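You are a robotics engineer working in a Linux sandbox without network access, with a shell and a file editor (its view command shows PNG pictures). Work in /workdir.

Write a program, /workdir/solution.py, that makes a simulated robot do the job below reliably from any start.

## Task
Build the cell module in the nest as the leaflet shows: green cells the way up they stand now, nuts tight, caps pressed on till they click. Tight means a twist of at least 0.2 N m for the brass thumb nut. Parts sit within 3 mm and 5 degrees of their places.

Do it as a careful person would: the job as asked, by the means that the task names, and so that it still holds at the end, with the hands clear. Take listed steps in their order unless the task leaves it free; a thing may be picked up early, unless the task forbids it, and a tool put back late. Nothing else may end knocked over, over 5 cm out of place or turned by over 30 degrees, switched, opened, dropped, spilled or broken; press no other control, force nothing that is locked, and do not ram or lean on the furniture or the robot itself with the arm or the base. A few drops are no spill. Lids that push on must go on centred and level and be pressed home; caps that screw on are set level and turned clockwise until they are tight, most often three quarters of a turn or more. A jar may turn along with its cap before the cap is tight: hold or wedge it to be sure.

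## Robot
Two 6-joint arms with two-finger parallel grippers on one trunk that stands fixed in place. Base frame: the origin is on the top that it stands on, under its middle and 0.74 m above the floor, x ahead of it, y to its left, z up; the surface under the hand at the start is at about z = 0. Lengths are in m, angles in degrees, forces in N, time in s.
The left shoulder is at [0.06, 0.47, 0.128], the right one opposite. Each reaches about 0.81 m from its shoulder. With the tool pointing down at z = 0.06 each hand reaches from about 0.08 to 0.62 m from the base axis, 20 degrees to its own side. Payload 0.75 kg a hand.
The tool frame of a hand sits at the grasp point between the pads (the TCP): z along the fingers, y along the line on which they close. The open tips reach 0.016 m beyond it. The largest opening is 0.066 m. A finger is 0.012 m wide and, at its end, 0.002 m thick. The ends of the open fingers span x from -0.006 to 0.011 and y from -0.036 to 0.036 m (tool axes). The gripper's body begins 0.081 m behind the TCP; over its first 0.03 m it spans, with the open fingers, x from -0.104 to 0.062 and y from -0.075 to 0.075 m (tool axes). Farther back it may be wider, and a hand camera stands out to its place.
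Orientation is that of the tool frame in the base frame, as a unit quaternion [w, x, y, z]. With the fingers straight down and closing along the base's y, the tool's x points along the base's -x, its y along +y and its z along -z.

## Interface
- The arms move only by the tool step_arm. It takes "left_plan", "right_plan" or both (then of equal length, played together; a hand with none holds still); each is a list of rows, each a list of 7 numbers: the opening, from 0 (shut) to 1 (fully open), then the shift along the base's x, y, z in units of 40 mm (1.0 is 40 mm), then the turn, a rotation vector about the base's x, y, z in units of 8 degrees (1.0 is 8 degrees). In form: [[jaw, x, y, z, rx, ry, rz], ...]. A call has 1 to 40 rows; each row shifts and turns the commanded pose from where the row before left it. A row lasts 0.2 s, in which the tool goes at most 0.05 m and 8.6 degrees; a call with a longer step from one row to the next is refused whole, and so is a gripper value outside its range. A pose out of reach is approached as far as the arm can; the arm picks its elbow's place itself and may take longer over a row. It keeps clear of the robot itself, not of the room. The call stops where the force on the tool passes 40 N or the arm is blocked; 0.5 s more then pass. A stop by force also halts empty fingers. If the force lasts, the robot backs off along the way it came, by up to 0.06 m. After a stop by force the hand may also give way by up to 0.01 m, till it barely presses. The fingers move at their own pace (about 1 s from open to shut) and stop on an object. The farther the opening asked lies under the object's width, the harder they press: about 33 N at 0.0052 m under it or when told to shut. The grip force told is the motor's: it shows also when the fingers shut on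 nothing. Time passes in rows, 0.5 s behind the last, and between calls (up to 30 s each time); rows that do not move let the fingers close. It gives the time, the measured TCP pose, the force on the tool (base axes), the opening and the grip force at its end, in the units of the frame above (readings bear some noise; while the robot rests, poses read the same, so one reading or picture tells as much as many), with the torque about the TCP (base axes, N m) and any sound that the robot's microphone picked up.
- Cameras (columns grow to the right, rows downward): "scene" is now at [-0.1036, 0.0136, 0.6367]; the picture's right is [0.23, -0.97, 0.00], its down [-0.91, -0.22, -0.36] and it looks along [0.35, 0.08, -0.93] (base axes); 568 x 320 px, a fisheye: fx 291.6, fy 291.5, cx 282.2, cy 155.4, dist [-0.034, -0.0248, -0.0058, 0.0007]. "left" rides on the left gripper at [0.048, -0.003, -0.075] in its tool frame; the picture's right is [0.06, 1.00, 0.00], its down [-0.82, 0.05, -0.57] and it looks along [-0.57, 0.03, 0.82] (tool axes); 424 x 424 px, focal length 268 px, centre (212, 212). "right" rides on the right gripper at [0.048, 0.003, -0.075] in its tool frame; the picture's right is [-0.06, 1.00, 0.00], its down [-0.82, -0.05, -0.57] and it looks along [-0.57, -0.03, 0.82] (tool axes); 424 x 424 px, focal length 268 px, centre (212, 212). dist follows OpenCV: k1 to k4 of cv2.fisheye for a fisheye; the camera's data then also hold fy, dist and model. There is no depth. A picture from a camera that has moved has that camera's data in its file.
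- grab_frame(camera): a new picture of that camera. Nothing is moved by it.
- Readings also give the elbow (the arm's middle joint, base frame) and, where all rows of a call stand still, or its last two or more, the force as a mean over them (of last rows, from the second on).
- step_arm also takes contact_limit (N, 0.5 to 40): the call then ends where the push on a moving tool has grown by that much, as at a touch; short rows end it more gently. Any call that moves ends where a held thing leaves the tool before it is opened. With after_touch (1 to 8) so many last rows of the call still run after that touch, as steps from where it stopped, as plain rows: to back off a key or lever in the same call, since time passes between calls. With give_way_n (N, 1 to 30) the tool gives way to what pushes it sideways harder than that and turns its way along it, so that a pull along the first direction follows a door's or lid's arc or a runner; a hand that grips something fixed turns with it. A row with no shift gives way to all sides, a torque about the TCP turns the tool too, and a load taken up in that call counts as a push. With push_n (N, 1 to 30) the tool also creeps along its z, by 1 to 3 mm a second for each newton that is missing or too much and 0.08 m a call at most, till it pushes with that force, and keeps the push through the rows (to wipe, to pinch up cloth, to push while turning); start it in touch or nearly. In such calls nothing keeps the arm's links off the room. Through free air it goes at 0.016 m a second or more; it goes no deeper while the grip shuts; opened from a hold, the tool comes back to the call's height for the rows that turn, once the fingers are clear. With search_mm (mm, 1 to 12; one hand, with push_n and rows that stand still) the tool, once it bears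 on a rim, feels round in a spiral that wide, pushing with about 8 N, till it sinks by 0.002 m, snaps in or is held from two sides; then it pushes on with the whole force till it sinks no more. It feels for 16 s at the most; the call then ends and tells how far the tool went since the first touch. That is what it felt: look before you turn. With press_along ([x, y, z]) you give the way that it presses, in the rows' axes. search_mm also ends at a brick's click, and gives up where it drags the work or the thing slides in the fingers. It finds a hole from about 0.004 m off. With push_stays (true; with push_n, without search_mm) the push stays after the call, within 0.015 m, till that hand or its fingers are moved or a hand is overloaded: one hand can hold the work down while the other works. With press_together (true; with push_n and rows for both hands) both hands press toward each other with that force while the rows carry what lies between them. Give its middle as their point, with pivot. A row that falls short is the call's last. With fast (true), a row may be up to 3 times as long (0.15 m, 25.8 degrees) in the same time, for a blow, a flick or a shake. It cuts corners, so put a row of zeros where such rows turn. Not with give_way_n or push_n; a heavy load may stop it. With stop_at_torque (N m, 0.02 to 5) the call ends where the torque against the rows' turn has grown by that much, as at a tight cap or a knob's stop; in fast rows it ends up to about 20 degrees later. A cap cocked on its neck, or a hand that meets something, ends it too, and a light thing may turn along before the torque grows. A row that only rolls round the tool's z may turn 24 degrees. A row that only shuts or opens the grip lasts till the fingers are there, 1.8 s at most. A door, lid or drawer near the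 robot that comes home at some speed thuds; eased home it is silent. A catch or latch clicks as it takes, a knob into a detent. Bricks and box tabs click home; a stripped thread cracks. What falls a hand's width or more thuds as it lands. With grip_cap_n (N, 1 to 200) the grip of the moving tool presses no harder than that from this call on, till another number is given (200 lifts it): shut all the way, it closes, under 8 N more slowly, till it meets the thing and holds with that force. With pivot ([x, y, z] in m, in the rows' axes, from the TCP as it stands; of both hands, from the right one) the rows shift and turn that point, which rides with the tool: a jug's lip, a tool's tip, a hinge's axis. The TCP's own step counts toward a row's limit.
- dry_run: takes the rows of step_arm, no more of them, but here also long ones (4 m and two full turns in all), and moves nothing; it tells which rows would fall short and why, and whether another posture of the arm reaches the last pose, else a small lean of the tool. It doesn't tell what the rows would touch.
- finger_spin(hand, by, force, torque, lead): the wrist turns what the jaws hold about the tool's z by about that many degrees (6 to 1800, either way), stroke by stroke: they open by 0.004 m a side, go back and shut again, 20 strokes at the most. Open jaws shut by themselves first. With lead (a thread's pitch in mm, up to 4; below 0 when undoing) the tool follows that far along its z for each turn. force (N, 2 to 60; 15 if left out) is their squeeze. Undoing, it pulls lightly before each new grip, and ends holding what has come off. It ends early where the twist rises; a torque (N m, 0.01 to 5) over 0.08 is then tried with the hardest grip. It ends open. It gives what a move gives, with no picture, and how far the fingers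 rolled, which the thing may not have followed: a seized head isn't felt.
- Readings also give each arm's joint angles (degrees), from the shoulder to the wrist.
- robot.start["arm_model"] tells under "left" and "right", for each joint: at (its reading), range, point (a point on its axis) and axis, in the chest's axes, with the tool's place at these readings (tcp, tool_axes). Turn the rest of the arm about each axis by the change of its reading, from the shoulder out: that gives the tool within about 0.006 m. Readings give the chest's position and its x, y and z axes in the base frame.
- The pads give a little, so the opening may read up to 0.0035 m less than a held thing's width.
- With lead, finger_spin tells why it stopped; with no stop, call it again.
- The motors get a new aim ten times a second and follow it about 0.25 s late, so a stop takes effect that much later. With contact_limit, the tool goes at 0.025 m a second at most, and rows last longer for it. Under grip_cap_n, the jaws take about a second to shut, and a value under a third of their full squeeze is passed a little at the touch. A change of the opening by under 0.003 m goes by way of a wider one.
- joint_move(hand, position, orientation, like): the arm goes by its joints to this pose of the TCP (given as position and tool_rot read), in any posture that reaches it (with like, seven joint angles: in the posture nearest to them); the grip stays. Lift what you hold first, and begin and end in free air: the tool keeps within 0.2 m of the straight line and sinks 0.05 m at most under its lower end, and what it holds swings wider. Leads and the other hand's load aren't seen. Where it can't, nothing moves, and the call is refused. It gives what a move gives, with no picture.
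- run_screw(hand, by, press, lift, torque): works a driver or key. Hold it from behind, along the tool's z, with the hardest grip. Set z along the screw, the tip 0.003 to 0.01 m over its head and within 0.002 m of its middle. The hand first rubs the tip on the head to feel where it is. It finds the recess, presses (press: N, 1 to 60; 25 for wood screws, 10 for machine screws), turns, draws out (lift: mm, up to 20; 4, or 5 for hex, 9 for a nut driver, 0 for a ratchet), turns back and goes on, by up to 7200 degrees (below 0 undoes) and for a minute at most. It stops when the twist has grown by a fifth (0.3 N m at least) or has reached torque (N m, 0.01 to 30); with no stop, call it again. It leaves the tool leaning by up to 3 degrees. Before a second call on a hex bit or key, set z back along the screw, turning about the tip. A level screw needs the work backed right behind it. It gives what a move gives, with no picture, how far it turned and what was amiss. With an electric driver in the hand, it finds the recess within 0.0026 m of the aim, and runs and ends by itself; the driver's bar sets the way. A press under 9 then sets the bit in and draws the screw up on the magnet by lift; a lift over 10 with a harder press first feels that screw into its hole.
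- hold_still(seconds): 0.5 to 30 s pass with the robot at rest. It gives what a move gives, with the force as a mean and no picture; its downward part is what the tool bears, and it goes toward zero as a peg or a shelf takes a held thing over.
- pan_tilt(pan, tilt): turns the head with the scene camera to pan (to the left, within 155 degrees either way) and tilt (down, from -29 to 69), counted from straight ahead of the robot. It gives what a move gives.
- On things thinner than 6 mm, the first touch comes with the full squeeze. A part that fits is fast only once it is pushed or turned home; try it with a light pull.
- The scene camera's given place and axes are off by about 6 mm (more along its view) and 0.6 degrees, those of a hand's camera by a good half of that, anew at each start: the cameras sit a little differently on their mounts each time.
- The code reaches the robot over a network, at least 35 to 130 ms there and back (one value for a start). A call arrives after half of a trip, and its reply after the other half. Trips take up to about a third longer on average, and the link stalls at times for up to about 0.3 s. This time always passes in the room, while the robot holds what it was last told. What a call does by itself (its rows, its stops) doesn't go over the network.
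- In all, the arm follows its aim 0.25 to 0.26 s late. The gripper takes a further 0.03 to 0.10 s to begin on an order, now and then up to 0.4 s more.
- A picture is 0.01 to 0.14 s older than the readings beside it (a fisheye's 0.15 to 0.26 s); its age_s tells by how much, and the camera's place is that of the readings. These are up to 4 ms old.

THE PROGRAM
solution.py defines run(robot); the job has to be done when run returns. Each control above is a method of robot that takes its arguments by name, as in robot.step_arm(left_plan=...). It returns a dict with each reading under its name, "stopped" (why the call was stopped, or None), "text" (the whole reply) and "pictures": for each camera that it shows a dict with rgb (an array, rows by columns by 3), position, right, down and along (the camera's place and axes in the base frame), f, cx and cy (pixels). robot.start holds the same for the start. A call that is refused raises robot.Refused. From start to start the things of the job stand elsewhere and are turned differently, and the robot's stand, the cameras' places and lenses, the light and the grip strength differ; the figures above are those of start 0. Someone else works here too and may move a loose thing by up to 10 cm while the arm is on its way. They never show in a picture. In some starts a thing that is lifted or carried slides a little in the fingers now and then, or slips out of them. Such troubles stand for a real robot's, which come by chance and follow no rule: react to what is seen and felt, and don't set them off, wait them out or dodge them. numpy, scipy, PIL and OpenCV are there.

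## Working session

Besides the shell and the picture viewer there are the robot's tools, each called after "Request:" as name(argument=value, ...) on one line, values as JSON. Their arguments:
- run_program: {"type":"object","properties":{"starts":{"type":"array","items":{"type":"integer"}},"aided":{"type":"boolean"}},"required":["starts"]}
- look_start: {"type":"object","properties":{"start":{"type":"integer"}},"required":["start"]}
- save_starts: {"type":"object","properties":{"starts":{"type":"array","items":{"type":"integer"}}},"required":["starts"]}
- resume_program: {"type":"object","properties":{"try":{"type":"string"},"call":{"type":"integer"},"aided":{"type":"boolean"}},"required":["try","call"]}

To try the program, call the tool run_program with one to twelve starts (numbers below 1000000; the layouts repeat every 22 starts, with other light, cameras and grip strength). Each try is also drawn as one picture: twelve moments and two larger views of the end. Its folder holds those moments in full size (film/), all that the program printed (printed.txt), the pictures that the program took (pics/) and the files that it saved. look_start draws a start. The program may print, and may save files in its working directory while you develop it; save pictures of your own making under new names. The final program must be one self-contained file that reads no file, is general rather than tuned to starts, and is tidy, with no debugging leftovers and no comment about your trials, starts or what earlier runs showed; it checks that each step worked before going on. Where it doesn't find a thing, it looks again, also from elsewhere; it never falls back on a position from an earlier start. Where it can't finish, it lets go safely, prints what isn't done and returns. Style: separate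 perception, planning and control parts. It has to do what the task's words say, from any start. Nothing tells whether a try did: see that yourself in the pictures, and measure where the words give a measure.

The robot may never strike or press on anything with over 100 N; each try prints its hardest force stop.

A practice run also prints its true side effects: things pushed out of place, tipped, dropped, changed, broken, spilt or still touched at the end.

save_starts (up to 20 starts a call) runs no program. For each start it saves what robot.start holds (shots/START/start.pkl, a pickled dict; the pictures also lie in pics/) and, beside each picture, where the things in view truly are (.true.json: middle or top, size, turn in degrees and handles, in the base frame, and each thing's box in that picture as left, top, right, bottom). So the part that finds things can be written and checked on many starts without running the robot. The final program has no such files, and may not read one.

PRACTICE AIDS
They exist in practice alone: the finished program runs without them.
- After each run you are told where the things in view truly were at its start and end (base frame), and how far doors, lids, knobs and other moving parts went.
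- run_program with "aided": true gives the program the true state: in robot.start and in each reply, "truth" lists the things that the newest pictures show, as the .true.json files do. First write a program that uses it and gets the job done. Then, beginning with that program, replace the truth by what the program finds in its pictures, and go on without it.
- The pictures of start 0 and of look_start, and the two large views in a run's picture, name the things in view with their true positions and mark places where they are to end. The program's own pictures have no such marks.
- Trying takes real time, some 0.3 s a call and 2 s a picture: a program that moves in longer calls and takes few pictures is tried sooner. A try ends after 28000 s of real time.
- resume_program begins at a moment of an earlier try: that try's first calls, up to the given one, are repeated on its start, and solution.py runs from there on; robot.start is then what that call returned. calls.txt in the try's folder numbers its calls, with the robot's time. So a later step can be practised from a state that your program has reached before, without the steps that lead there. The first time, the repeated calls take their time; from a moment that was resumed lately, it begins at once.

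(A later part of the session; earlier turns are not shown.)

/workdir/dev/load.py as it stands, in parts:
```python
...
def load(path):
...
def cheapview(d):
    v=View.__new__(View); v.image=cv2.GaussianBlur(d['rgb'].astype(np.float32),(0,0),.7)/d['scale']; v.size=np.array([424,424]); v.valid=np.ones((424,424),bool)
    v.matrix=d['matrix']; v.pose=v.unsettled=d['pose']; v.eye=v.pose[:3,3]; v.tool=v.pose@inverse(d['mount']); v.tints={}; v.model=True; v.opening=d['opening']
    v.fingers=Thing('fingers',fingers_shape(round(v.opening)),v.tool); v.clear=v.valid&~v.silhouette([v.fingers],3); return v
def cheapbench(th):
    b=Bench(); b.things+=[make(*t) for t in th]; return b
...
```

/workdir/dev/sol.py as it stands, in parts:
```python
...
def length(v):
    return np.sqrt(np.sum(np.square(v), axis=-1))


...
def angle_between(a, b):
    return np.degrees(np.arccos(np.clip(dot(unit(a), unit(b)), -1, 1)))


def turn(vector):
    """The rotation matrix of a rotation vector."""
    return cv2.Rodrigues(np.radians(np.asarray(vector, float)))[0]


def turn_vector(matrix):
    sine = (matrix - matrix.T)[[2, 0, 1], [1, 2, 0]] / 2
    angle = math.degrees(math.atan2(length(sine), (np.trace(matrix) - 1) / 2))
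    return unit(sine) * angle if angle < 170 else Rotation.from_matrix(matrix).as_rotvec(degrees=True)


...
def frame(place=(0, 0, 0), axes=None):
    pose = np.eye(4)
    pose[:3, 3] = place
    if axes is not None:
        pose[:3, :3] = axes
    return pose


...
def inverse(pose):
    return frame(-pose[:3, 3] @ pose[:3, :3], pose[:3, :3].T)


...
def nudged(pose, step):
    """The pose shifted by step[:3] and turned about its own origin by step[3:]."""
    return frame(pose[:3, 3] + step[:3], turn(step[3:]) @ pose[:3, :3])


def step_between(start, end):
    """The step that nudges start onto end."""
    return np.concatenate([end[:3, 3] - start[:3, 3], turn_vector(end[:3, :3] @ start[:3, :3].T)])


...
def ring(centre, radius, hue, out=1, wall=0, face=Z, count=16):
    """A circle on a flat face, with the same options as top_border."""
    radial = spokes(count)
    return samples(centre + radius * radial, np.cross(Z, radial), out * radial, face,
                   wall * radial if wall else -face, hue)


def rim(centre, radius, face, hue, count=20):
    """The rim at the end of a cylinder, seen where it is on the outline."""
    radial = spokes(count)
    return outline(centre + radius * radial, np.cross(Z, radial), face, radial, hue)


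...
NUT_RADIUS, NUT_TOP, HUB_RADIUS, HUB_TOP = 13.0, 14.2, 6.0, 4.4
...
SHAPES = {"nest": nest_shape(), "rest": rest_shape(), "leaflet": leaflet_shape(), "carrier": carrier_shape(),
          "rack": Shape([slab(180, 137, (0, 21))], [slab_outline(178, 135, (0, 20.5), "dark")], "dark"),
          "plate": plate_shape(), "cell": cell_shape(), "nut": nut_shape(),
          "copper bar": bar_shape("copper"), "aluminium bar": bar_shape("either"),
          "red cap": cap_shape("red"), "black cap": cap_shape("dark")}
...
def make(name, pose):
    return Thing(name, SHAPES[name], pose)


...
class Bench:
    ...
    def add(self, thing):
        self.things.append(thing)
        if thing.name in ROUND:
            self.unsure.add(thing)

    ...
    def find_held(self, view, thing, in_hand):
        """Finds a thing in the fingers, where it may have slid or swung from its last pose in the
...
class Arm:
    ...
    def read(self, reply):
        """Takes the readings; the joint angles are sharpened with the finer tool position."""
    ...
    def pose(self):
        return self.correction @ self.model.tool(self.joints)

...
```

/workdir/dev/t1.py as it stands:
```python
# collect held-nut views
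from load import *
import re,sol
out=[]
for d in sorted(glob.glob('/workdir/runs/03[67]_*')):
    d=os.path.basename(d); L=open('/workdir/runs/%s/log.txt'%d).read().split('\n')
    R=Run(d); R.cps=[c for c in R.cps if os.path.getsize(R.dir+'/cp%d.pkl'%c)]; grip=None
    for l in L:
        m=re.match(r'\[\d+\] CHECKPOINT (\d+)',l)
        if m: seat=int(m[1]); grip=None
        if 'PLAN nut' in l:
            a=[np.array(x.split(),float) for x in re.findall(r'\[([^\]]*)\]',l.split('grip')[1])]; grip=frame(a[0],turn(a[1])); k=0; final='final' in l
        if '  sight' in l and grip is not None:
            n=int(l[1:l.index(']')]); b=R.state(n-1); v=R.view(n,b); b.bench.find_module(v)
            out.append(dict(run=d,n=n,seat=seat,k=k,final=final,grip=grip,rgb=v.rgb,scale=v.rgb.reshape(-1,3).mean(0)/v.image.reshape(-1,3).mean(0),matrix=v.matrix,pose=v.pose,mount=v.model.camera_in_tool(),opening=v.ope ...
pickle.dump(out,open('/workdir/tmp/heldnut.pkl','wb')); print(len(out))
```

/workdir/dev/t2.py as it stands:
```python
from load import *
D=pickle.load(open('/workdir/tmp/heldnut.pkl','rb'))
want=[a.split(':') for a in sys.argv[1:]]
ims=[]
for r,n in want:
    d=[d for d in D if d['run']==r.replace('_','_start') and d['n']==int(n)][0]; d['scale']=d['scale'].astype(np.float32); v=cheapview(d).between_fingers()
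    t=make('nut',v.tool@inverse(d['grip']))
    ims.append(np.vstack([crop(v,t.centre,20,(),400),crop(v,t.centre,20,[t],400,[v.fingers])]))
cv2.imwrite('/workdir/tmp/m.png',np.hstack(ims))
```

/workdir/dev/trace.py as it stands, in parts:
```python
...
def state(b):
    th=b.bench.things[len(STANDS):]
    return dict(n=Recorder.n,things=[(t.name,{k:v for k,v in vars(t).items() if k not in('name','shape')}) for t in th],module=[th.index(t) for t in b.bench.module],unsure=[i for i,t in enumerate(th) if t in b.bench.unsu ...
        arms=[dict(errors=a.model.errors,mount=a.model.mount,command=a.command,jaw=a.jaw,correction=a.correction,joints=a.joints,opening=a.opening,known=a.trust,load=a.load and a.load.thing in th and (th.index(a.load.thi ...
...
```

View /workdir/tmp/m.png

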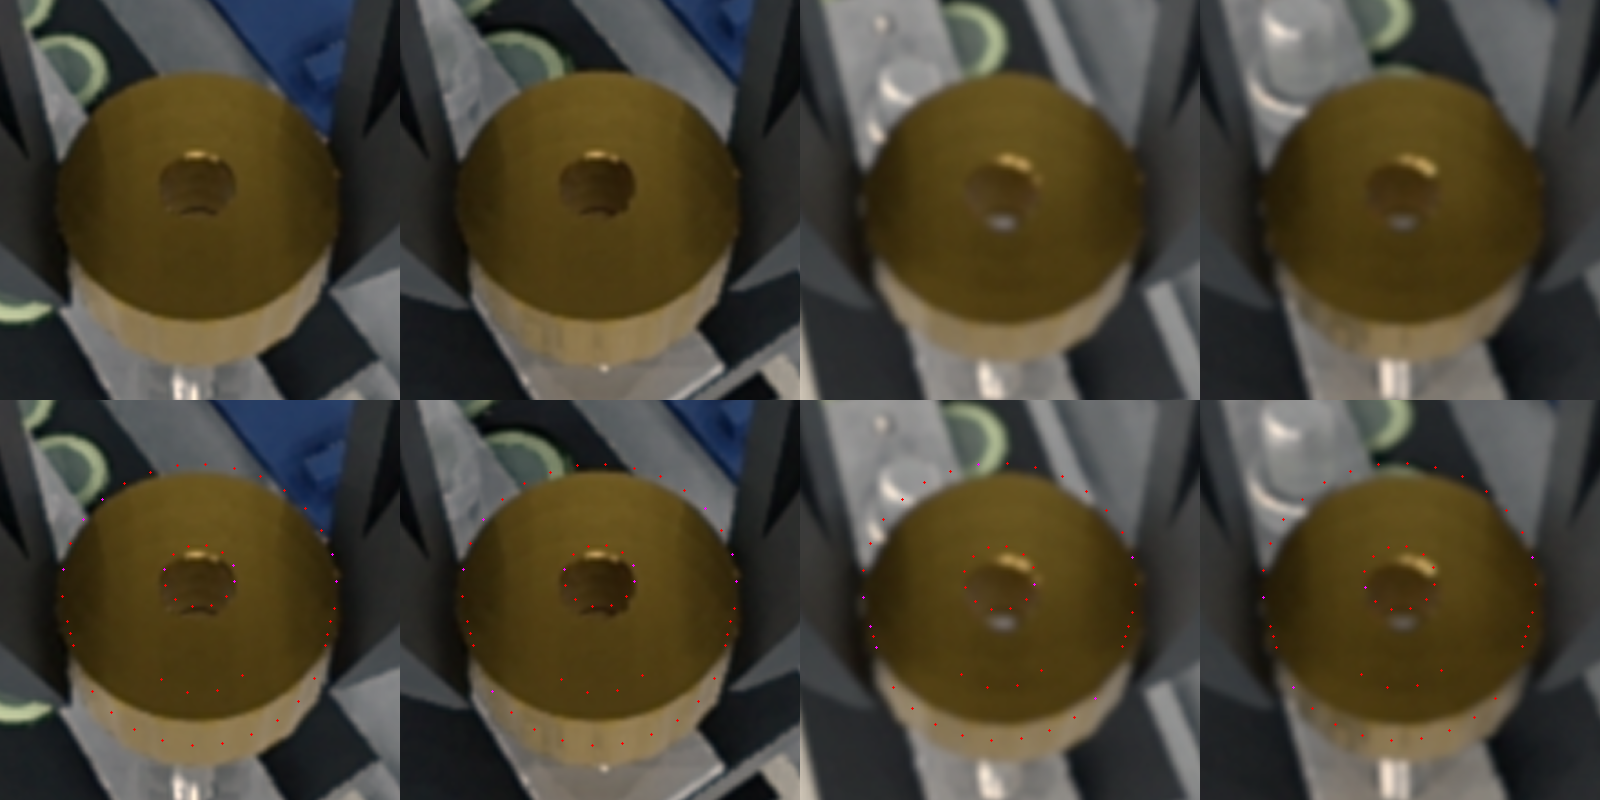

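```bash
cd /workdir/dev; cat > t3.py <<'E'
from load import *
import sol
np.set_printoptions(precision=1,suppress=True,linewidth=220)
D=pickle.load(open('/workdir/tmp/heldnut.pkl','rb'))
for d in D: d['scale']=d['scale'].astype(np.float32); d['v']=cheapview(d)
old=SHAPES['nut'].edges
def det(rt=12.6,rl=13.0,zl=4.4,rh=3.4,hole='any'):
    return np.vstack([ring(NUT_TOP*Z,rt,'any',count=40),rim(NUT_TOP*Z,rt,Z,'brass',40),rim(zl*Z,rl,-Z,'any',40),rim(zl*Z,rl,-Z,'brass',40),ring(NUT_TOP*Z,rh,hole,count=12)])
def test(tag,table,verbose=False):
    SHAPES['nut'].details=table; res=[]; prev=None
    for d in D:
        if d['k']>1 or not d['final']: continue
        b=cheapbench(d['things']); t=make('nut',np.eye(4)); g=inverse(d['grip'])
        h,sc=b.find_held(d['v'],t,g if d['k']==0 else prev); prev=h
        res.append((*step_between(g,h)[[0,1,2,4]],sc*10,d['k']))
        if verbose and d['k']==1: print(d['run'],d['n'],d['seat'],'lean %.0f'%angle_between(g[:3,2],-Z),np.array(res[-2][:5]),np.array(res[-1][:5]))
    r=np.array(res); r1=r[r[:,5]==1]
    print(tag,'median',np.median(r1,0)[:5],'std',r1.std(0)[:4].round(2).tolist(),'maxdev',np.abs(r1-np.median(r1,0)).max(0)[:4])
if __name__=='__main__':
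    test('old',old)
    for rt in (12.4,12.7,13):
        for zl in (3.4,4.0,4.6):
            test('rt %.1f zl %.1f'%(rt,zl),det(rt,13,zl))
E
python t3.py
```

```text
old median [-0.  -0.  -2.2 -0.8  6.3] std [1.03, 0.15, 1.53, 2.86] maxdev [ 2.8  0.3  4.8 10.4]
rt 12.4 zl 3.4 median [ 0.7 -0.  -3.5 -2.4  7.8] std [1.26, 0.18, 1.36, 2.96] maxdev [ 3.2  0.5  3.7 12.3]
rt 12.4 zl 4.0 median [ 0.8 -0.  -3.8 -1.9  7.9] std [1.19, 0.2, 1.54, 3.16] maxdev [ 3.2  0.5  3.1 12.9]
rt 12.4 zl 4.6 median [ 1.3  0.  -3.8 -1.6  7.9] std [1.3, 0.22, 1.78, 4.6] maxdev [ 2.9  0.5  3.7 15.6]
rt 12.7 zl 3.4 median [ 0.7 -0.  -3.  -0.8  8.4] std [1.13, 0.17, 1.21, 1.99] maxdev [2.6 0.3 3.4 6.4]
rt 12.7 zl 4.0 median [ 1.1 -0.  -3.3 -0.4  8.4] std [0.98, 0.17, 1.32, 2.1] maxdev [1.9 0.4 3.3 6.8]
rt 12.7 zl 4.6 median [ 1.  -0.  -3.6 -0.3  8.1] std [1.05, 0.18, 1.41, 2.34] maxdev [1.8 0.4 3.5 6.8]
rt 13.0 zl 3.4 median [ 0.6 -0.1 -2.2  0.6  8.5] std [1.01, 0.15, 1.31, 1.58] maxdev [1.9 0.3 3.4 6. ]
rt 13.0 zl 4.0 median [ 0.9 -0.1 -2.3  1.1  8.4] std [1.09, 0.16, 1.28, 2.24] maxdev [2.3 0.3 3.  6.5]
rt 13.0 zl 4.6 median [ 0.7 -0.  -2.7  0.5  7.6] std [1.22, 0.18, 1.46, 3.06] maxdev [2.5 0.4 4.8 8.3]
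```

```bash
cd /workdir; python - <<'E'
import json,glob
seen=0
for f in sorted(glob.glob('shots/*/pics/*.true.json'))+glob.glob('start0/pics/*.true.json'):
    d=json.load(open(f))
    for t in (d if isinstance(d,list) else d.get('things',[])):
        if 'nut' in t['name'] and seen<8: print(t); seen+=1
E
grep -h -A4 "PLAN cell" runs/037_start52/log.txt | grep shut | head -3;  grep -h -A4 "PLAN .* cap" runs/037_start55/log.txt | grep shut | head -3; grep -h -A4 "PLAN plate" runs/037_start55/log.txt | grep shut | head -3; cat src/25_robot.py | sed -n 1,60p
```

```text
[113]     shut 17.2 [0.6 1.4 3.4]
[132]     shut 17.0 [-0.3  2.8  1.9]
[151]     shut 16.9 [ 0.8 -2.9  6.9]
[632]     shut 17.3 [-0.3 -3.4  1.2]
[652]     shut 17.1 [-0.9 -0.7  4.8]
[354]     shut 57.3 [-0.7 -1.3  4.9]
# ======================================================================================
# The robot's geometry
# ======================================================================================

HANDS = ("left", "right")
FULL_OPENING = 66.0
UPPER_ARM, FOREARM, WRIST_TO_TOOL = np.array([59.5, 0, 300.0]), 300.0, 200.0
JOINT_LOW = np.array([-175, -104, 2, -175, -105, -175.0])
JOINT_HIGH = np.array([175, 70, 178, 175, 126, 175.0])
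MAST_ENDS = np.array([(-5, 0, 100), (-140, 0, 500.0)])


def tool_axes(heading, pitch=0.0, roll=0.0):
    """Fingers down, leaning by pitch towards the heading; the camera is on the rear side."""
    return turn(Z * heading) @ turn(-Y * pitch) @ turn(X * roll) @ np.diag([-1.0, 1, -1])


class ArmModel:
    """An arm's kinematics, with the errors that the calibration finds, and with the tool poses
    that plans should shun because something has just gone wrong there."""

    # Joint offsets (6), the camera's shift and turn on its mount (6), the shoulder's (5).
    ERROR_SPREAD = np.array([1.5, 1, 1, 3, 3, 3, 3, 3, 3, 0.35, 0.35, 0.35, 3, 3, 2, 0.4, 0.4])

    def __init__(self, hand):
        self.hand = hand
        self.side = 1 if hand == "left" else -1
        self.shoulder = np.array([60.0, 470.0 * self.side, 128.0])
        self.mount, self.shunned = np.eye(4), []
        self.errors = np.zeros(len(self.ERROR_SPREAD))

    def links(self, joints):
        """The nominal poses of upper arm, forearm and tool."""
        upper = frame(self.shoulder, turn(-self.side * Z * joints[0]) @ turn(Y * joints[1]))
        fore = upper @ frame(UPPER_ARM, turn(Y * joints[2]))
        wrist = (turn(-self.side * Z * joints[3]) @ turn(Y * joints[4])
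                 @ turn(-self.side * Z * joints[5]))
        return upper, fore, fore @ frame(FOREARM * Z + WRIST_TO_TOOL * wrist[:, 2], wrist)

    def nominal(self, joints):
        return self.links(joints)[2]

    def body(self, joints, opening):
        """The arm's moving parts as things."""
        shapes = (UPPER_ARM_SHAPE, FOREARM_SHAPE, hand_shape(round(opening)))
        return [Thing("arm", shape, self.stand(self.errors) @ pose)
                for shape, pose in zip(shapes, self.links(joints + self.errors[:6]))]

    def jacobian(self, joints):
        """The tool's shift and turn for one degree of each joint."""
        pose = self.nominal(joints)
        changes = np.array([self.nominal(joints + change) - pose for change in 1e-4 * np.eye(6)]) / 1e-4
        spins = changes[:, :3, :3] @ pose[:3, :3].T
        return np.vstack([changes[:, :3, 3].T, np.degrees(spins[:, [2, 0, 1], [1, 2, 0]]).T])

    def stand(self, errors):
        return nudged(frame(self.shoulder), np.append(errors[12:], 0)) @ frame(-self.shoulder)

    def tool(self, joints, errors=None):
        """Where the tool truly is at these joint readings."""
```

```bash
cd /workdir; find shots start0 -name '*.true.json' | head -3; grep -rh -o '"name": "[^"]*nut[^}]*' shots/1 shots/2 start0 --include=*.true.json | head -5 | cut -c1-250; f=$(find shots -name '*.true.json' | head -1); python -c "
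import json,sys
d=json.load(open('$f')); print(str(d)[:1500])"
```

```text
shots/3/pics/000_scene.true.json
shots/3/pics/000_right.true.json
shots/3/pics/000_left.true.json
{'time_s': 0.0, 'things': [{'name': 'black cell carrier', 'centre': [0.312, -0.268, 0.042], 'size': [0.19, 0.058, 0.084], 'yaw': -87.0, 'tilt': 0, 'foot_top_z': [0.0, 0.085], 'box': [311, 67, 386, 112]}, {'name': 'green battery cell', 'centre': [0.143, 0.09, 0.033], 'size': [0.018, 0.018, 0.065], 'yaw': -117.0, 'tilt': 0, 'foot_top_z': [0.0, 0.065], 'box': [211, 162, 224, 180]}, {'name': 'green battery cell', 'centre': [0.456, 0.247, 0.033], 'size': [0.018, 0.018, 0.065], 'yaw': 112.0, 'tilt': 0, 'foot_top_z': [0.0, 0.065], 'box': [149, 68, 164, 88]}, {'name': 'green battery cell', 'centre': [0.113, 0.235, 0.033], 'size': [0.018, 0.018, 0.065], 'yaw': -32.0, 'tilt': 0, 'foot_top_z': [0.0, 0.065], 'box': [149, 185, 167, 201]}, {'name': 'green battery cell', 'centre': [0.161, -0.005, 0.033], 'size': [0.018, 0.018, 0.065], 'yaw': -54.0, 'tilt': 0, 'foot_top_z': [0.0, 0.065], 'box': [253, 148, 263, 167]}, {'name': 'green battery cell', 'centre': [0.152, 0.25, 0.033], 'size': [0.018, 0.018, 0.065], 'yaw': -168.0, 'tilt': 0, 'foot_top_z': [0.0, 0.065], 'box': [143, 171, 160, 187]}, {'name': 'green battery cell', 'centre': [0.21, 0.127, 0.033], 'size': [0.018, 0.018, 0.065], 'yaw': 86.0, 'tilt': 0, 'foot_top_z': [0.0, 0.065], 'box': [193, 138, 207, 157]}, {'name': 'green battery cell', 'centre': [0.335, 0.234, 0.038], 'size': [0.018, 0.018, 0.065], 'yaw': -37.0, 'tilt': 0, 'foot_top_z': [0.005, 0.07], 'box': [150, 101, 164, 118]}, {'name': 'green battery cell', 'centre': [0.433, 0.1
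```

```bash
cd /workdir; python - <<'E'
import json,glob,collections
c=collections.Counter()
for f in sorted(glob.glob('shots/*/pics/*.true.json')):
    for t in json.load(open(f))['things']: c[(t['name'],tuple(t.get('size',())))]+=1
for k,v in c.most_common(20): print(k,v)
import pickle
with open('runs/035_start14/rec.pkl','rb') as f:
    seen=set()
    while True:
        try: n,k,r=pickle.load(f)
        except EOFError: break
        for t in (r.get('truth') or []) if isinstance(r,dict) else []:
            if 'nut' in t['name']:
                s=str((t['size'],t['tilt'],t['foot_top_z']))
                if s not in seen and len(seen)<14: seen.add(s); print(t['name'],s)
E
```

```text
('green battery cell', (0.018, 0.018, 0.065)) 792
('black cell carrier', (0.19, 0.058, 0.084)) 66
('black top plate', (0.19, 0.058, 0.017)) 66
('aluminium busbar', (0.092, 0.022, 0.021)) 66
('copper busbar', (0.092, 0.022, 0.021)) 66
```

```bash
cd /workdir/dev; python - <<'E'
s=open('t1.py').read()
s=s.replace("k=0; final='final' in l","k=0; final='final' in l; a=[np.array(x.split(),float) for x in re.findall(r'\\[([^\\]]*)\\]',l.split('lean')[0])[-2:]]; pose=frame(a[0],turn(a[1]))\n        if grip is not None and k==0 and 'confirm nut' in l: pose=nudged(pose,np.array(re.findall(r'\\[([^\\]]*)\\]',l)[-1].split(),float))\n        if grip is not None and k==0 and ' shut' in l:\n            n=int(l[1:l.index(']')]); arm=min(R.state(n).rig.arms,key=lambda a:length((a.pose-pose)[:3,3])); offset=inverse(arm.pose)@pose@grip; held=frame(offset[:3,3]*(1,0,1),turn(turn_vector(offset[:3,:3])*Y))@inverse(grip)")
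s=s.replace("grip=grip,","grip=inverse(held),nominal=grip,")
open('t1.py','w').write(s)
E
python t1.py; cat > t4.py <<'E'
from t3 import *
print(np.median([step_between(inverse(d['nominal']),inverse(d['grip'])) for d in D],0))
test('old',old)
for rt in (12.9,13.05,13.2):
    for rl,zl in ((13,3.4),(13,4.0),(13.2,3.8),(13.2,4.4)):
        test('rt %.2f rl %.1f zl %.1f'%(rt,rl,zl),det(rt,rl,zl))
E
python t4.py
```

```text
115
[-0.   0.  -0.6  0.   0.   0. ]
old median [ 0.1  0.  -0.5 -0.9  6.1] std [1.02, 0.16, 0.94, 2.93] maxdev [3.1 0.3 1.9 9.2]
rt 12.90 rl 13.0 zl 3.4 median [ 0.7 -0.  -1.6  0.2  8.6] std [0.57, 0.16, 0.78, 1.58] maxdev [1.8 0.4 2.6 5.7]
rt 12.90 rl 13.0 zl 4.0 median [ 1.1 -0.  -1.8  0.8  8.3] std [0.57, 0.16, 0.77, 1.97] maxdev [2.2 0.4 2.4 6.3]
rt 12.90 rl 13.2 zl 3.8 median [ 0.6 -0.  -1.4 -0.1  8.4] std [0.54, 0.15, 0.71, 1.64] maxdev [1.7 0.3 2.6 5.5]
rt 12.90 rl 13.2 zl 4.4 median [ 1.  -0.  -1.6  0.5  8.3] std [0.54, 0.16, 0.76, 1.99] maxdev [2.  0.4 2.4 6.1]
rt 13.05 rl 13.0 zl 3.4 median [ 0.6 -0.  -1.1  0.8  8.6] std [0.62, 0.16, 0.78, 1.95] maxdev [2.6 0.3 2.6 8.8]
rt 13.05 rl 13.0 zl 4.0 median [ 1.  -0.  -1.4  1.5  8.3] std [0.68, 0.16, 0.76, 2.36] maxdev [3.  0.4 2.4 9.5]
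rt 13.05 rl 13.2 zl 3.8 median [ 0.4 -0.  -0.9  0.5  8.5] std [0.58, 0.15, 0.74, 1.99] maxdev [2.5 0.3 2.6 8.4]
rt 13.05 rl 13.2 zl 4.4 median [ 0.7 -0.  -1.2  0.9  8.1] std [0.63, 0.16, 0.75, 2.4] maxdev [2.8 0.4 2.3 8.8]
rt 13.20 rl 13.0 zl 3.4 median [ 0.6 -0.1 -0.7  1.4  8.4] std [0.93, 0.15, 0.78, 3.24] maxdev [ 4.9  0.3  2.5 16.8]
rt 13.20 rl 13.0 zl 4.0 median [ 0.8 -0.  -1.   1.8  7.8] std [1.02, 0.17, 0.83, 3.59] maxdev [ 5.1  0.4  2.3 17.2]
rt 13.20 rl 13.2 zl 3.8 median [ 0.4 -0.  -0.5  1.2  8.3] std [0.92, 0.15, 0.78, 3.23] maxdev [ 4.7  0.3  2.5 16.6]
rt 13.20 rl 13.2 zl 4.4 median [ 0.6 -0.  -0.6  1.5  7.6] std [0.97, 0.17, 0.81, 3.63] maxdev [ 5.   0.4  2.1 16.9]
```

```bash
cd /workdir/dev; cat > t4.py <<'E'
from t3 import *
def det2(rt=13.1,rn=12.8,rl=13.3,zl=3.8,rh=3.6,hole='any',brass=True):
    near=ring(NUT_TOP*Z,rn,'any',wall=-1,count=32)
    T=[near,rim(NUT_TOP*Z,rt,Z,'any',32),rim(zl*Z,rl,-Z,'any',32)]
    if brass: T+=[rim(NUT_TOP*Z,rt,Z,'brass',32),rim(zl*Z,rl,-Z,'brass',32)]
    if hole: T+=[ring(NUT_TOP*Z,rh,hole,count=12)]
    return np.vstack(T)
if __name__=='__main__':
  for kw in (dict(),dict(hole=None),dict(rh=3.4),dict(rh=3.8),dict(brass=False),dict(rn=12.6),dict(rn=13),dict(rt=13.2,rn=12.9,rl=13.5,zl=4.1),dict(rt=13.2,rn=12.9,rl=13.5,zl=4.4),dict(rt=13,rn=13,rl=13.5,zl=4.4),dict(rt=13,rn=13,rl=13.5,zl=4),dict(rt=13,rn=13,rl=13.3,zl=3.6)):
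    test(str(kw),det2(**kw))
  test('',det2(),True)
E
python t4.py
```

```text
{} median [ 0.2 -0.  -0.5 -0.9  8.1] std [0.71, 0.15, 0.77, 2.08] maxdev [ 3.5  0.3  2.6 10. ]
{'hole': None} median [ 0.1 -0.  -0.6 -0.8  8.6] std [0.71, 0.15, 0.79, 2.04] maxdev [ 3.4  0.3  2.6 10.1]
{'rh': 3.4} median [ 0.2 -0.  -0.5 -0.7  8.5] std [0.71, 0.15, 0.79, 2.0] maxdev [3.4 0.3 2.5 9.8]
{'rh': 3.8} median [ 0.1 -0.  -0.5 -1.   7.6] std [0.71, 0.15, 0.78, 2.06] maxdev [ 3.4  0.4  2.6 10. ]
{'brass': False} median [ 0.2 -0.  -0.6 -0.7  8.3] std [0.69, 0.15, 0.68, 2.19] maxdev [ 3.5  0.4  2.1 10.6]
{'rn': 12.6} median [ 0.  -0.  -0.5 -1.7  7.8] std [0.7, 0.15, 0.77, 1.96] maxdev [3.3 0.3 2.6 9.2]
{'rn': 13} median [ 0.2 -0.  -0.6  0.1  8.2] std [0.57, 0.15, 0.77, 1.68] maxdev [2.5 0.3 2.5 6.9]
{'rt': 13.2, 'rn': 12.9, 'rl': 13.5, 'zl': 4.1} median [-0.1 -0.1 -0.2 -0.7  8.2] std [0.59, 0.15, 0.83, 1.55] maxdev [2.6 0.3 3.  5.9]
{'rt': 13.2, 'rn': 12.9, 'rl': 13.5, 'zl': 4.4} median [ 0.1 -0.  -0.2 -0.4  8. ] std [0.58, 0.15, 0.8, 1.7] maxdev [2.7 0.4 2.4 6.2]
{'rt': 13, 'rn': 13, 'rl': 13.5, 'zl': 4.4} median [ 0.3 -0.  -0.8 -0.1  8.1] std [0.74, 0.14, 0.69, 2.64] maxdev [ 3.5  0.3  2.5 11.4]
{'rt': 13, 'rn': 13, 'rl': 13.5, 'zl': 4} median [ 0.1 -0.  -0.5 -0.3  8.2] std [0.76, 0.16, 0.71, 2.45] maxdev [ 3.2  0.3  2.5 11.1]
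{'rt': 13, 'rn': 13, 'rl': 13.3, 'zl': 3.6} median [ 0.2 -0.1 -0.7 -0.1  8.3] std [0.78, 0.15, 0.75, 2.4] maxdev [ 3.3  0.3  2.6 11.4]
036_start42 437 16 lean 23 [ 0.4 -0.1  0.5  0.1  7.5] [ 0.2 -0.1  0.5 -0.3  8.5]
036_start42 510 17 lean 15 [ -3.3  -0.1   1.6 -10.6   8.9] [ -3.3  -0.    1.3 -10.9   8.5]
036_start42 572 17 lean 8 [-0.2  0.1  0.6  0.3  8.8] [-0.3  0.2  0.8  0.3  8.8]
036_start43 457 16 lean 8 [ 0.   0.  -0.6 -0.9  7.6] [ 0.1 -0.  -0.8 -1.   7.6]
036_start43 552 17 lean 0 [0.4 0.1 1.5 0.7 8.7] [ 0.  -0.   2.   0.2  8.3]
036_start45 482 16 lean 22 [ 0.2 -0.  -0.8 -2.   7.8] [ 0.4 -0.  -1.1 -1.6  7.7]
036_start45 597 17 lean 0 [-0.3 -0.1 -0.5 -0.6  8.5] [-0.3 -0.  -0.5 -0.7  8.2]
036_start46 517 16 lean 0 [ 0.4  0.  -0.3 -0.9  7.8] [ 0.5 -0.  -0.5 -1.   7.4]
036_start46 609 17 lean 7 [-0.2  0.1  0.1 -0.5  7.9] [-0.1  0.1 -0.1 -0.6  7.9]
036_start80 442 16 lean 0 [-0.2 -0.2 -0.7 -1.   8.3] [-0.2 -0.2 -0.8 -1.   8.1]
036_start80 536 17 lean 0 [-0.3 -0.1 -0.7 -0.8  8.6] [-0.2 -0.1 -0.9 -0.7  8.6]
037_start47 429 16 lean 8 [ 0.3  0.1 -0.4 -1.   8.1] [ 0.5  0.1 -0.7 -0.9  8.1]
037_start47 518 17 lean 0 [ 0.   0.  -0.3 -0.9  9.2] [ 0.   0.  -0.3 -0.9  9.1]
037_start50 491 16 lean 0 [ 0.3 -0.3 -0.7 -1.3  8.1] [ 0.5 -0.3 -1.  -1.   7.9]
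037_start50 566 17 lean 15 [-0.7 -0.2  0.2 -4.7  7.6] [-0.8 -0.3  0.2 -5.1  7.7]
037_start52 454 16 lean 22 [ 0.8 -0.1  0.2 -0.1  7.3] [ 1.  -0.1  0.3  0.6  7.5]
037_start52 535 17 lean 0 [ 0.6  0.2 -0.5 -0.9  8.9] [ 0.6  0.2 -0.5 -0.9  8.4]
037_start53 527 16 lean 22 [0.3 0.2 0.6 0.3 9.1] [0.2 0.2 0.9 0.1 9.2]
037_start53 609 17 lean 0 [ 0.2  0.1 -0.5 -0.6  9. ] [ 0.2  0.1 -0.5 -0.7  8.8]
037_start55 443 16 lean 8 [-0.2 -0.2 -0.9 -1.5  7.9] [-0.1 -0.2 -1.1 -1.7  7.6]
037_start55 532 17 lean 22 [-0.  -0.1  0.  -0.8  7.8] [-0.2 -0.3 -0.3 -1.1  7.5]
037_start56 485 16 lean 22 [ 0.4  0.  -0.4 -0.7  8.8] [ 0.5 -0.  -0.7 -0.6  9. ]
037_start56 556 17 lean 0 [ 0.  -0.1 -0.2 -0.7  8.5] [ 0.  -0.1 -0.1 -0.6  8.5]
037_start60 464 16 lean 0 [ 0.2 -0.  -0.7 -1.   8.3] [ 0.2 -0.  -0.8 -0.9  7.8]
037_start60 608 17 lean 15 [ 0.2 -0.  -1.  -0.2  8.3] [ 0.4 -0.1 -1.3  0.1  8.8]
037_start66 469 16 lean 15 [-0.2  0.  -0.7 -1.1  8.1] [-0.   0.  -1.  -1.   7.5]
037_start66 552 17 lean 0 [-0.1 -0.  -0.2 -0.7  9. ] [-0.1 -0.  -0.2 -0.8  9.1]
037_start70 489 16 lean 22 [ 0.4 -0.2 -0.8 -2.8  8. ] [ 0.8 -0.2 -1.3 -2.5  8.4]
037_start70 586 17 lean 8 [ 0.3 -0.3 -0.4 -0.4  6.8] [ 0.4 -0.4 -0.9 -0.7  6.9]
037_start73 504 16 lean 23 [-0.3 -0.1 -0.4 -4.8  6.3] [ 0.2 -0.1 -1.1 -4.   7.1]
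037_start73 599 17 lean 8 [ 0.1 -0.4 -0.5 -0.8  7.3] [ 0.2 -0.4 -0.5 -0.5  7.4]
 median [ 0.2 -0.  -0.5 -0.9  8.1] std [0.71, 0.15, 0.77, 2.08] maxdev [ 3.5  0.3  2.6 10. ]
```

```bash
cd /workdir/dev; sed -i 's/^from load import \*/from t4 import *\nSHAPES["nut"].details=det2(rn=13,rh=3.4)/' t2.py; python t2.py 036_42:508 036_42:510 037_50:566 037_73:502
```

```text
(no output)
```

View /workdir/tmp/m.png

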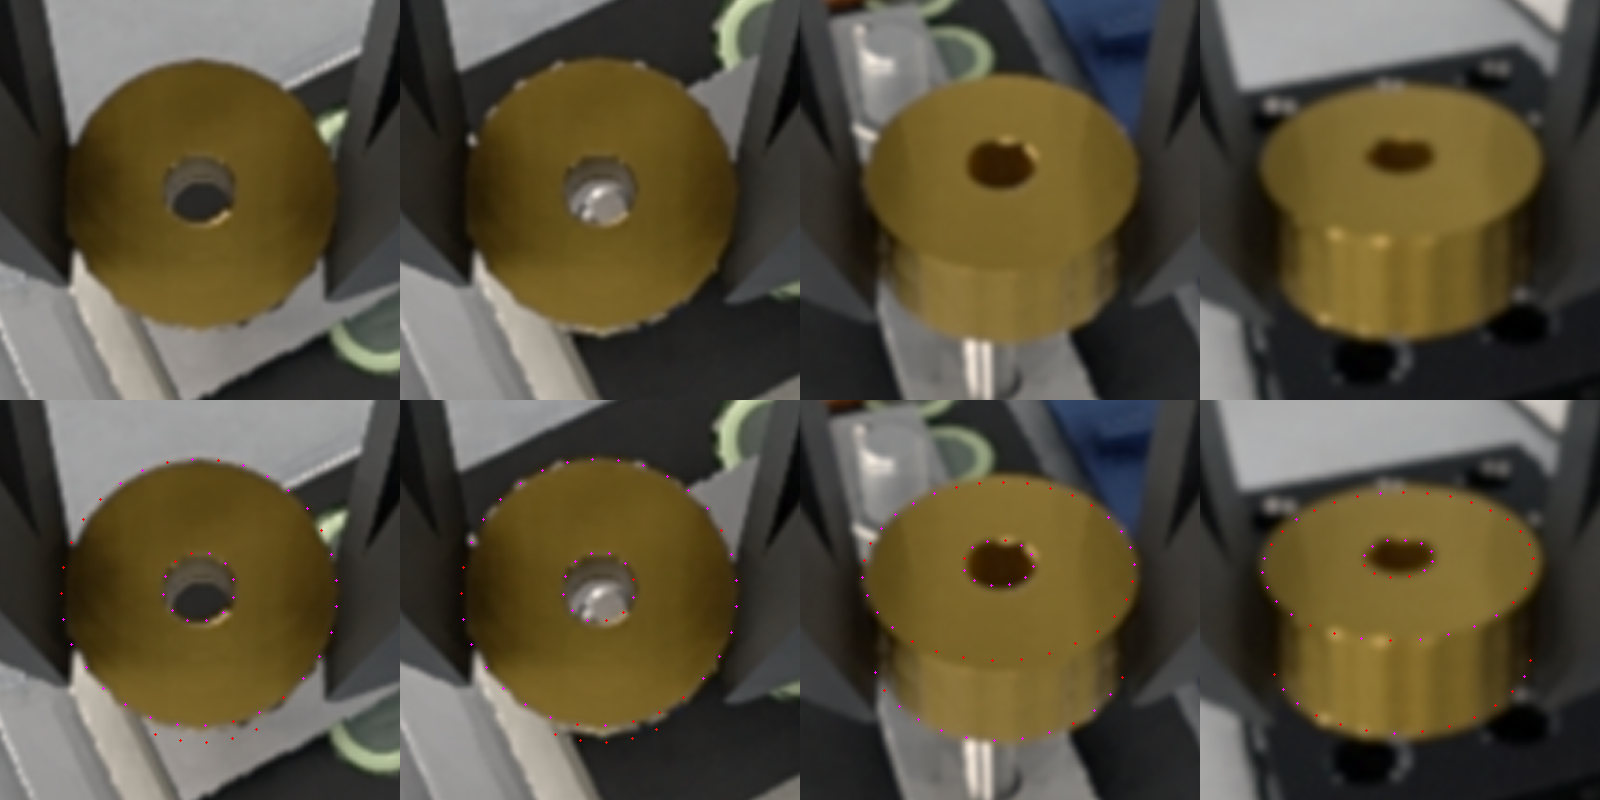

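```bash
cd /workdir; for n in carrier cell plate bar cap; do echo "$n: $(python dev/s16.py $n '03[0-7]' | wc -l)"; python dev/s16.py $n '03[0-7]' | grep ' n=' | cut -c1-200; done; python dev/s16.py cap '03[67]' | cut -c1-120
```

```text
carrier: 32
cell: 387
03334 4 l l15 mv [0.2 0.2 -0. ] | pre [3.4 -5.1] end [3.4 -5.1 25.2] seen [1.5 -3.2 25.9] sw 3 || pre [0.2 0.2] end [0.2 0.1 12.9] seen [0.4 -1.5 12.9] sw -2 n=2
03359 8 l l23 mv [-0.2 0.8 -0.3] | pre [1. -6.7] end [1. -6.7 27.2] seen [0.5 -3. 27.5] sw 3 || pre [3.6 -6.2] end [3.6 -6.2 26.4] seen [3.1 -5.3 26.7] sw 1 n=3
03363 5 l l30 mv [-0.1 3.3 -1.1] | pre [0.2 -3.6] end [0.2 -3.6 22.6] seen [-0.9 -1.4 22.6] sw 4 || pre [0.2 -3.9] end [0.2 -3.9 22.1] seen [0.1 -3.2 21.9] sw 0 n=4
03363 6 l l30 mv [2.2 -1.2 0.7] | pre [1. -2.9] end [1. -2.9 19.9] seen [-0.3 -1.4 20.4] sw 1 || pre [-1.2 1.1] end [0.4 1.4 11.3] seen [0.3 2.5 12.5] sw 1 n=2
03363 7 l l8 mv [-2.4 -1.7 -1.5] | pre [1.2 -3.9] end [1.2 -3.9 27.2] seen [1. -0.6 26.9] sw 3 || pre [0.5 -5. ] end [0.5 -5. 26.6] seen [-0.4 -2.4 24.4] sw 4 n=4
03363 12 r l7 mv [0.3 -0. 0.1] | pre [2.2 7.8] end [2.2 7.8 26. ] seen [1.3 2.8 26.9] sw 5 || pre [0.5 0.3] end [0.5 0.6 13.1] seen [1. -0. 13.2] sw 0 n=2
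03414 1 l l0 mv [-1. 13.6 -1. ] | pre [3.9 -5.6] end [3.9 -5.6 25.3] seen [6.8 -7.8 25.1] sw -3 || pre [0. 0.7] end [-0.4 0.3 12.2] seen [-0.1 -0.4 12.3] sw -1 n=2
03414 6 l l23 mv [-0.5 0.5 -0.1] | pre [1.3 -6.4] end [1.3 -6.4 26.8] seen [0.9 -5. 26.8] sw 2 || pre [0.2 0.2] end [0.3 0.6 12. ] seen [0.1 0.2 12.5] sw -1 n=2
03414 7 l l0 mv [0.7 -0. 0.3] | pre [1.8 -1.5] end [1.8 -1.5 26.1] seen [-2.2 -2. 26.4] sw -4 || pre [-0.2 -0.5] end [0.1 -0.3 12.8] seen [0.3 -0.5 12.5] sw 0 n=2
03417 1 l l0 mv [0.2 -0.1 0.2] | pre [4. -5.9] end [4. -5.9 25.2] seen [1.6 -2. 26.3] sw 5 || pre [0.4 0.1] end [-0. -0.3 13.7] seen [0.2 -0.2 13.9] sw -0 n=2
03417 10 l l0 mv [0.2 -0.1 0.3] | pre [2.8 -4.8] end [2.8 -4.8 26.7] seen [1.1 -2.7 27.1] sw 2 || pre [0.3 0.1] end [0.6 -0.3 13.3] seen [0.6 -0.7 13.2] sw -0 n=2
03417 12 r l45 mv [1.1 1.6 1.7] | pre [1.8 6.3] end [1.8 6.3 26.4] seen [2.4 3.7 29.2] sw -4 || pre [0.6 -0.3] end [0.5 -0.2 12.9] seen [1. -0.4 11.7] sw -0 n=2
0344 3 l l8 mv [-0.1 -0.2 -0.3] | pre [2.4 -2.2] end [2.4 -2.2 28.2] seen [1. 1.1 28.5] sw 4 || pre [-0. -0.2] end [0.2 -0.3 13.3] seen [0.6 -2.1 12.7] sw -1 n=2
0344 8 l l0 mv [0. 0.5 0.2] | pre [1.7 -0.2] end [1.7 -0.2 24.4] seen [-3.1 2.1 24.9] sw 5 || pre [0.3 -0.1] end [0.9 -0.2 14.4] seen [0.5 -0.1 15.1] sw 0 n=2
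03514 12 l l45 mv [0.5 -0.3 -0.3] | pre [0.8 -6.4] end [0.8 -6.4 26.7] seen [1.5 -5.8 27.1] sw -1 || pre [-0.4 0.3] end [1.1 0.4 11.9] seen [1.2 0.7 11.8] sw -0 n=2
03646 4 r l22 mv [-0.4 0.1 0.2] | pre [2.6 6.9] end [2.6 6.9 26.8] seen [0.9 3.7 27.3] sw 4 || pre [0.2 -0.2] end [0.1 0.3 13.7] seen [0.6 0.8 13.8] sw -1 n=2
03752 12 l l15 mv [0.6 0.1 -0.1] | pre [3.3 -5.5] end [3.3 -5.5 26.2] seen [2.3 -1.2 27.1] sw 4 || pre [-0.1 -0.4] end [-0.3 0.1 12.6] seen [-0.1 0.5 12.4] sw 0 n=2
03753 11 l l15 mv [-1.1 0. -0.1] | pre [1.2 -4.7] end [1.2 -4.7 23.9] seen [-0.9 -0.2 25.1] sw 4 || pre [0.2 0.1] end [0.5 -0.3 14.2] seen [0.5 -0.5 15. ] sw -0 n=2
03755 11 l l15 mv [-0.2 0.9 0.1] | pre [0.5 -5.1] end [0.5 -5.1 27.1] seen [0.2 -4.4 26.7] sw 1 || pre [0.1 0.1] end [0.1 0.5 13.1] seen [0.3 -1.1 12.8] sw -1 n=2
03766 10 l l15 mv [-1.2 -0.2 -0.3] | pre [0.4 -1.4] end [0.4 -1.4 19.9] seen [0.6 -1.4 19.4] sw 0 || pre [-0.1 0. ] end [0.1 0.5 12.1] seen [0.6 -0.2 11.8] sw -1 n=2
plate: 32
bar: 67
03223 14 l l10 mv [0.2 -0.4 0.2] | pre [0.3 -1.1] end [2.2 0.1 7.6] seen [1.7 -0.9 7.7] sw -3 || pre [-0.6 -0.5] end [-0.4 -0.4 1.4] seen [-0.3 -0.1 1.8] sw 1 n=2
03334 14 r l10 mv [0.2 -0.4 0.4] | pre [-0.6 0.1] end [1.2 -0.5 7. ] seen [0.8 -0.3 11.5] sw -4 || pre [0.3 -0.3] end [-0.5 -0. 2.1] seen [-0.5 0.2 2. ] sw 1 n=2
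03363 14 r l0 mv [-0.1 0.5 -0.5] | pre [0.3 0.4] end [0.5 0.8 8.1] seen [0.4 -0.6 7.4] sw 4 || pre [0.4 0.4] end [0.5 -0.5 10.3] seen [-0.1 1.4 12.6] sw -6 n=3
03485 14 r l0 mv [-0. 0.2 -0.4] | pre [0.6 0.4] end [-0.2 -0.6 0.3] seen [-0.2 -0.2 4.3] sw -3 || pre [-0.2 -0.4] end [1.2 0.4 1.7] seen [1. 0.2 1.9] sw 0 n=2
03756 15 l l0 mv [-0.1 -0.2 1.1] | pre [0.1 -0.8] end [1.1 -3.3 11.5] seen [1.2 -5. 13.8] sw 5 || pre [1.4 -1. ] end [1.4 -1. 16.6] seen [1.1 -2.6 18.4] sw 6 n=2
cap: 73
03414 19 r l0 mv [-0.4 -0.3 -0.3] | pre [0.6 0.1] end [2.2 3.8 12.4] seen [2.2 3.9 12.4] sw 0 || pre [0.1 -0.6] end [-0.4 0.7 12.5] seen [-0.8 0.5 12.8] sw 1 n=4
03414 19 r l0 mv [-0.1 -0.2 -0.7] | pre [-0.8 0.6] end [-0.8 0.6 16.1] seen [-0.9 0.5 16.4] sw -0 || pre [0.1 -0.5] end [1. 0.4 15.1] seen [0.9 0.4 15.5] sw -0 n=4
03414 19 r l0 mv [1.1 -0.1 10.3] | pre [-2.6 -0.1] end [0.6 0.6 13.2] seen [0.8 0.6 13.4] sw -1 || pre [0.5 0.2] end [-0.5 -0. 13.2] seen [-0.5 0.2 13.3] sw 0 n=4
03414 19 r l0 mv [0.3 -0.4 4.7] | pre [0.4 -0.3] end [-0.2 -1. 13.8] seen [-0.5 -0.8 13.8] sw -3 || pre [0. -0.] end [0.2 -0.4 13.6] seen [0.3 -0.6 13.4] sw -0 n=4
03414 19 r l0 mv [0.3 -0.7 0.2] | pre [-0.2 -0.9] end [0.9 1.2 12.9] seen [0.8 1.2 13.1] sw 0 || pre [-0.7 0.3] end [0. -1.3 13.3] seen [-0.2 -1.4 13.8] sw 0 n=4
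03414 19 r l0 mv [-0.3 -0.3 0.2] | pre [-0.5 -0.2] end [0. -1.3 13.7] seen [-0. -1.1 13.7] sw -0 || pre [-0.5 0.4] end [0.4 2.3 14.4] seen [0.2 2.3 14.5] sw -0 n=4
03414 19 r l0 mv [-0.3 -0.2 0.4] | pre [-1. 0.] end [-0.2 -0.2 14.2] seen [0.5 -0.2 13.8] sw 1 || pre [-0.7 -0.1] end [-1.3 0.5 12.3] seen [-1.8 1. 12.3] sw 5 n=4
03414 19 r l0 mv [-0. 0.1 3.7] | pre [0.7 -0.4] end [0.9 -1. 14.8] seen [-0.2 -1. 14.7] sw -0 || pre [-0.4 0.9] end [0.2 -0.7 13.1] seen [-1.6 -0.7 13.2] sw -1 n=4
03414 19 r l0 mv [-0.1 -0.5 0.7] | pre [-0.9 1.3] end [-0.1 -0.1 15. ] seen [-0.5 -0.5 15.1] sw -0 || pre [0.3 0.3] end [-0.8 -0.9 15.2] seen [-1.6 0.5 15.6] sw 11 n=4
03414 19 r l0 mv [-0.2 -0.5 0.6] | pre [0.7 0.1] end [-0.9 -1.1 13.4] seen [-1.2 -1. 13.8] sw -0 || pre [-0.1 0. ] end [0. -0.1 12.2] seen [-0. 0. 12.9] sw 4 n=4
03414 19 r l0 mv [0.1 -0.5 0.5] | pre [0.2 -0.2] end [0.3 0.9 14. ] seen [0.3 -0.1 14.3] sw -5 || pre [0.1 -0.7] end [0.7 -0.6 14.3] seen [0.9 -0.7 14.3] sw -0 n=4
03414 19 r l22 mv [-1.1 0.1 -5.9] | pre [0.4 0.2] end [2.4 3.9 13.3] seen [2.4 3.8 13.6] sw -0 || pre [0.2 -0.2] end [1.8 4.5 13.4] seen [2.1 4.4 13.7] sw 1 n=4
03414 19 l l15 mv [-0.6 -0.1 -3.7] | pre [-0.2 0.7] end [-0.2 2.2 14.6] seen [-0.3 2.7 14.8] sw -0 || pre [-0.8 0.1] end [0.8 -2.9 13.1] seen [1.1 -3.1 13.5] sw -0 n=4
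03414 19 l l15 mv [-0.7 0.1 -3.4] | pre [-0.5 -1. ] end [-0.4 0.2 14.7] seen [-0.8 0.3 14.3] sw 0 || pre [-0.6 0.3] end [0.7 -3.2 13.4] seen [1. -3.5 13.7] sw 0 n=4
03414 19 l l15 mv [-1. 0.1 -3.6] | pre [-0.6 0.2] end [2.3 -2.3 12.6] seen [2.4 -2.5 12.4] sw 0 || pre [-0.1 0.5] end [1.9 -3.4 12.1] seen [2.3 -3.7 12. ] sw -0 n=4
03414 19 l l15 mv [1.2 0.4 5.8] | pre [0.1 -0.1] end [0.3 -4. 14. ] seen [0.4 -3.1 14.2] sw -1 || pre [-0.6 0.9] end [-0.6 0.9 16. ] seen [-1.1 0.7 15.9] sw -0 n=4
03417 18 r l30 mv [-1. 0.8 -6. ] | pre [-0.5 -3.2] end [2.3 1.6 13.2] seen [2.3 2.2 13.2] sw -0 || pre [-0.1 -0.1] end [0.6 0.5 10.3] seen [0.1 -0.9 10.2] sw 11 n=4
03646 18 r l30 mv [0.8 0.1 2.9] | pre [-0.4 0.2] end [1.1 5.4 10.5] seen [1.6 3.8 10.8] sw 12 || pre [0.7 -0.1] end [2.2 -0.1 0.7] seen [1.7 1. 1.1] sw -5 n=2
03642 18 l l8 mv [-0.7 0.6 -1.6] | pre [0.1 0.3] end [1.4 -0.2 1.4] seen [1.2 -0.7 1.4] sw -3
03642 19 r l7 mv [-0.2 0.5 -2.9] | pre [-0.1 -0.1] end [1.6 0.2 1.6] seen [1.7 0.4 1.3] sw -1
03643 18 r l23 mv [-1.1 0.7 -3. ] | pre [0.2 -0.4] end [1.1 -0.2 1.6] seen [1.2 -0.2 1.2] sw -0
03643 19 r l0 mv [-0.1 -0.2 -2. ] | pre [0.1 0.4] end [1.3 0.3 2.4] seen [1.2 0.2 2.4] sw -0
03645 18 l l23 mv [-0.5 0.2 -0.5] | pre [-0.4 0.2] end [-0.2 0.8 0.7] seen [1.1 -0.3 0.5] sw -1
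03645 19 l l15 mv [-1.1 1.1 -3.1] | pre [0.2 0.2] end [1.4 -0.8 0.7] seen [1.8 -0.7 0.8] sw -1
03646 18 r l30 mv [0.8 0.1 2.9] | pre [-0.4 0.2] end [1.1 5.4 10.5] seen [1.6 3.8 10.8] sw 12 || pre [0.7 -0.1] end [2.2
03646 19 r l0 mv [-0. -0.3 -1.4] | pre [-0.4 -0.1] end [1.4 -1.2 1.2] seen [1.6 -1.1 1.2] sw -0
03680 18 r l15 mv [-0.9 0.5 -4.3] | pre [-0.1 -0.1] end [1.5 -0.9 1.5] seen [1.7 -0.3 1.1] sw -0
03680 19 l l30 mv [1.1 0.4 -1.3] | pre [-0.1 0.3] end [0.2 -0.4 2.2] seen [0.2 -0.3 2.7] sw -0
03747 18 l l8 mv [-0.2 0.9 -2.3] | pre [1.4 1.3] end [0.7 -0.9 1.1] seen [0.8 -0.9 1.3] sw -1
03747 19 r l0 mv [-0. -0.3 -2.1] | pre [-0.7 0.7] end [-1.1 0.4 1.7] seen [-0.9 0.5 2.4] sw -0
03750 18 l l15 mv [-0.4 1. -3.2] | pre [-0.4 0.4] end [0.2 0. 0.6] seen [1.2 -0.1 -0.1] sw -0
03750 19 l l22 mv [-0.8 1.1 -2.5] | pre [-0.5 0.6] end [-0.2 -0.7 1.3] seen [-0.1 -0.5 1.6] sw -1
03753 18 r l15 mv [-0.3 0.6 -3.6] | pre [1.2 -0.7] end [0.5 -0.1 1.2] seen [0.8 0.1 1.2] sw -1
03753 19 l l15 mv [0.3 -0.2 -0.6] | pre [0.3 1. ] end [0.2 -0.1 0.9] seen [0.1 0. 1.2] sw -0
03755 18 r l0 mv [-0.2 0.2 -1.8] | pre [-0.3 0.1] end [1. 0.1 0.4] seen [1.1 -0. 0.7] sw -0
03755 19 r l0 mv [-0.3 -0.2 -2. ] | pre [-0.4 -0.7] end [-0.4 0.9 1.8] seen [-0.1 0.9 1.7] sw -0
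03756 18 l l0 mv [-0.6 0.6 -1. ] | pre [0.3 -0.3] end [0.2 -0.5 0.6] seen [0.4 -0.7 0.3] sw 1
03756 19 r l7 mv [-0.1 1.1 -2.7] | pre [-0.1 -0.5] end [0.4 -1.3 0.8] seen [0.6 -0.9 1.1] sw -0
03760 18 l l15 mv [-0.8 0.7 -4.6] | pre [0.4 -0. ] end [0.4 -1.6 0.9] seen [0.5 -1.8 1.2] sw -0
03760 19 l l0 mv [-0.2 -0.3 -2.3] | pre [-0.6 -0.2] end [-0.5 -1.1 0.8] seen [-0.2 -0.6 1.3] sw -0
03766 18 r l15 mv [-0.9 0.9 -3.7] | pre [-0.2 -1. ] end [1.1 -0. 0.1] seen [1.1 -0.1 0.2] sw -1
03766 19 r l0 mv [-0.1 0. -2.2] | pre [0.2 0.3] end [-0.2 -0.2 1.4] seen [-0.3 -0.4 1. ] sw -0
03773 18 r l15 mv [-0.6 0.5 -4. ] | pre [-1. 0.8] end [0.1 -0.2 1.1] seen [0.1 0.5 1. ] sw -1
03773 19 r l0 mv [0.1 -0.2 -1.6] | pre [0.2 0.4] end [-0.4 0.2 0.9] seen [-0.3 0.1 2.2] sw -1
```

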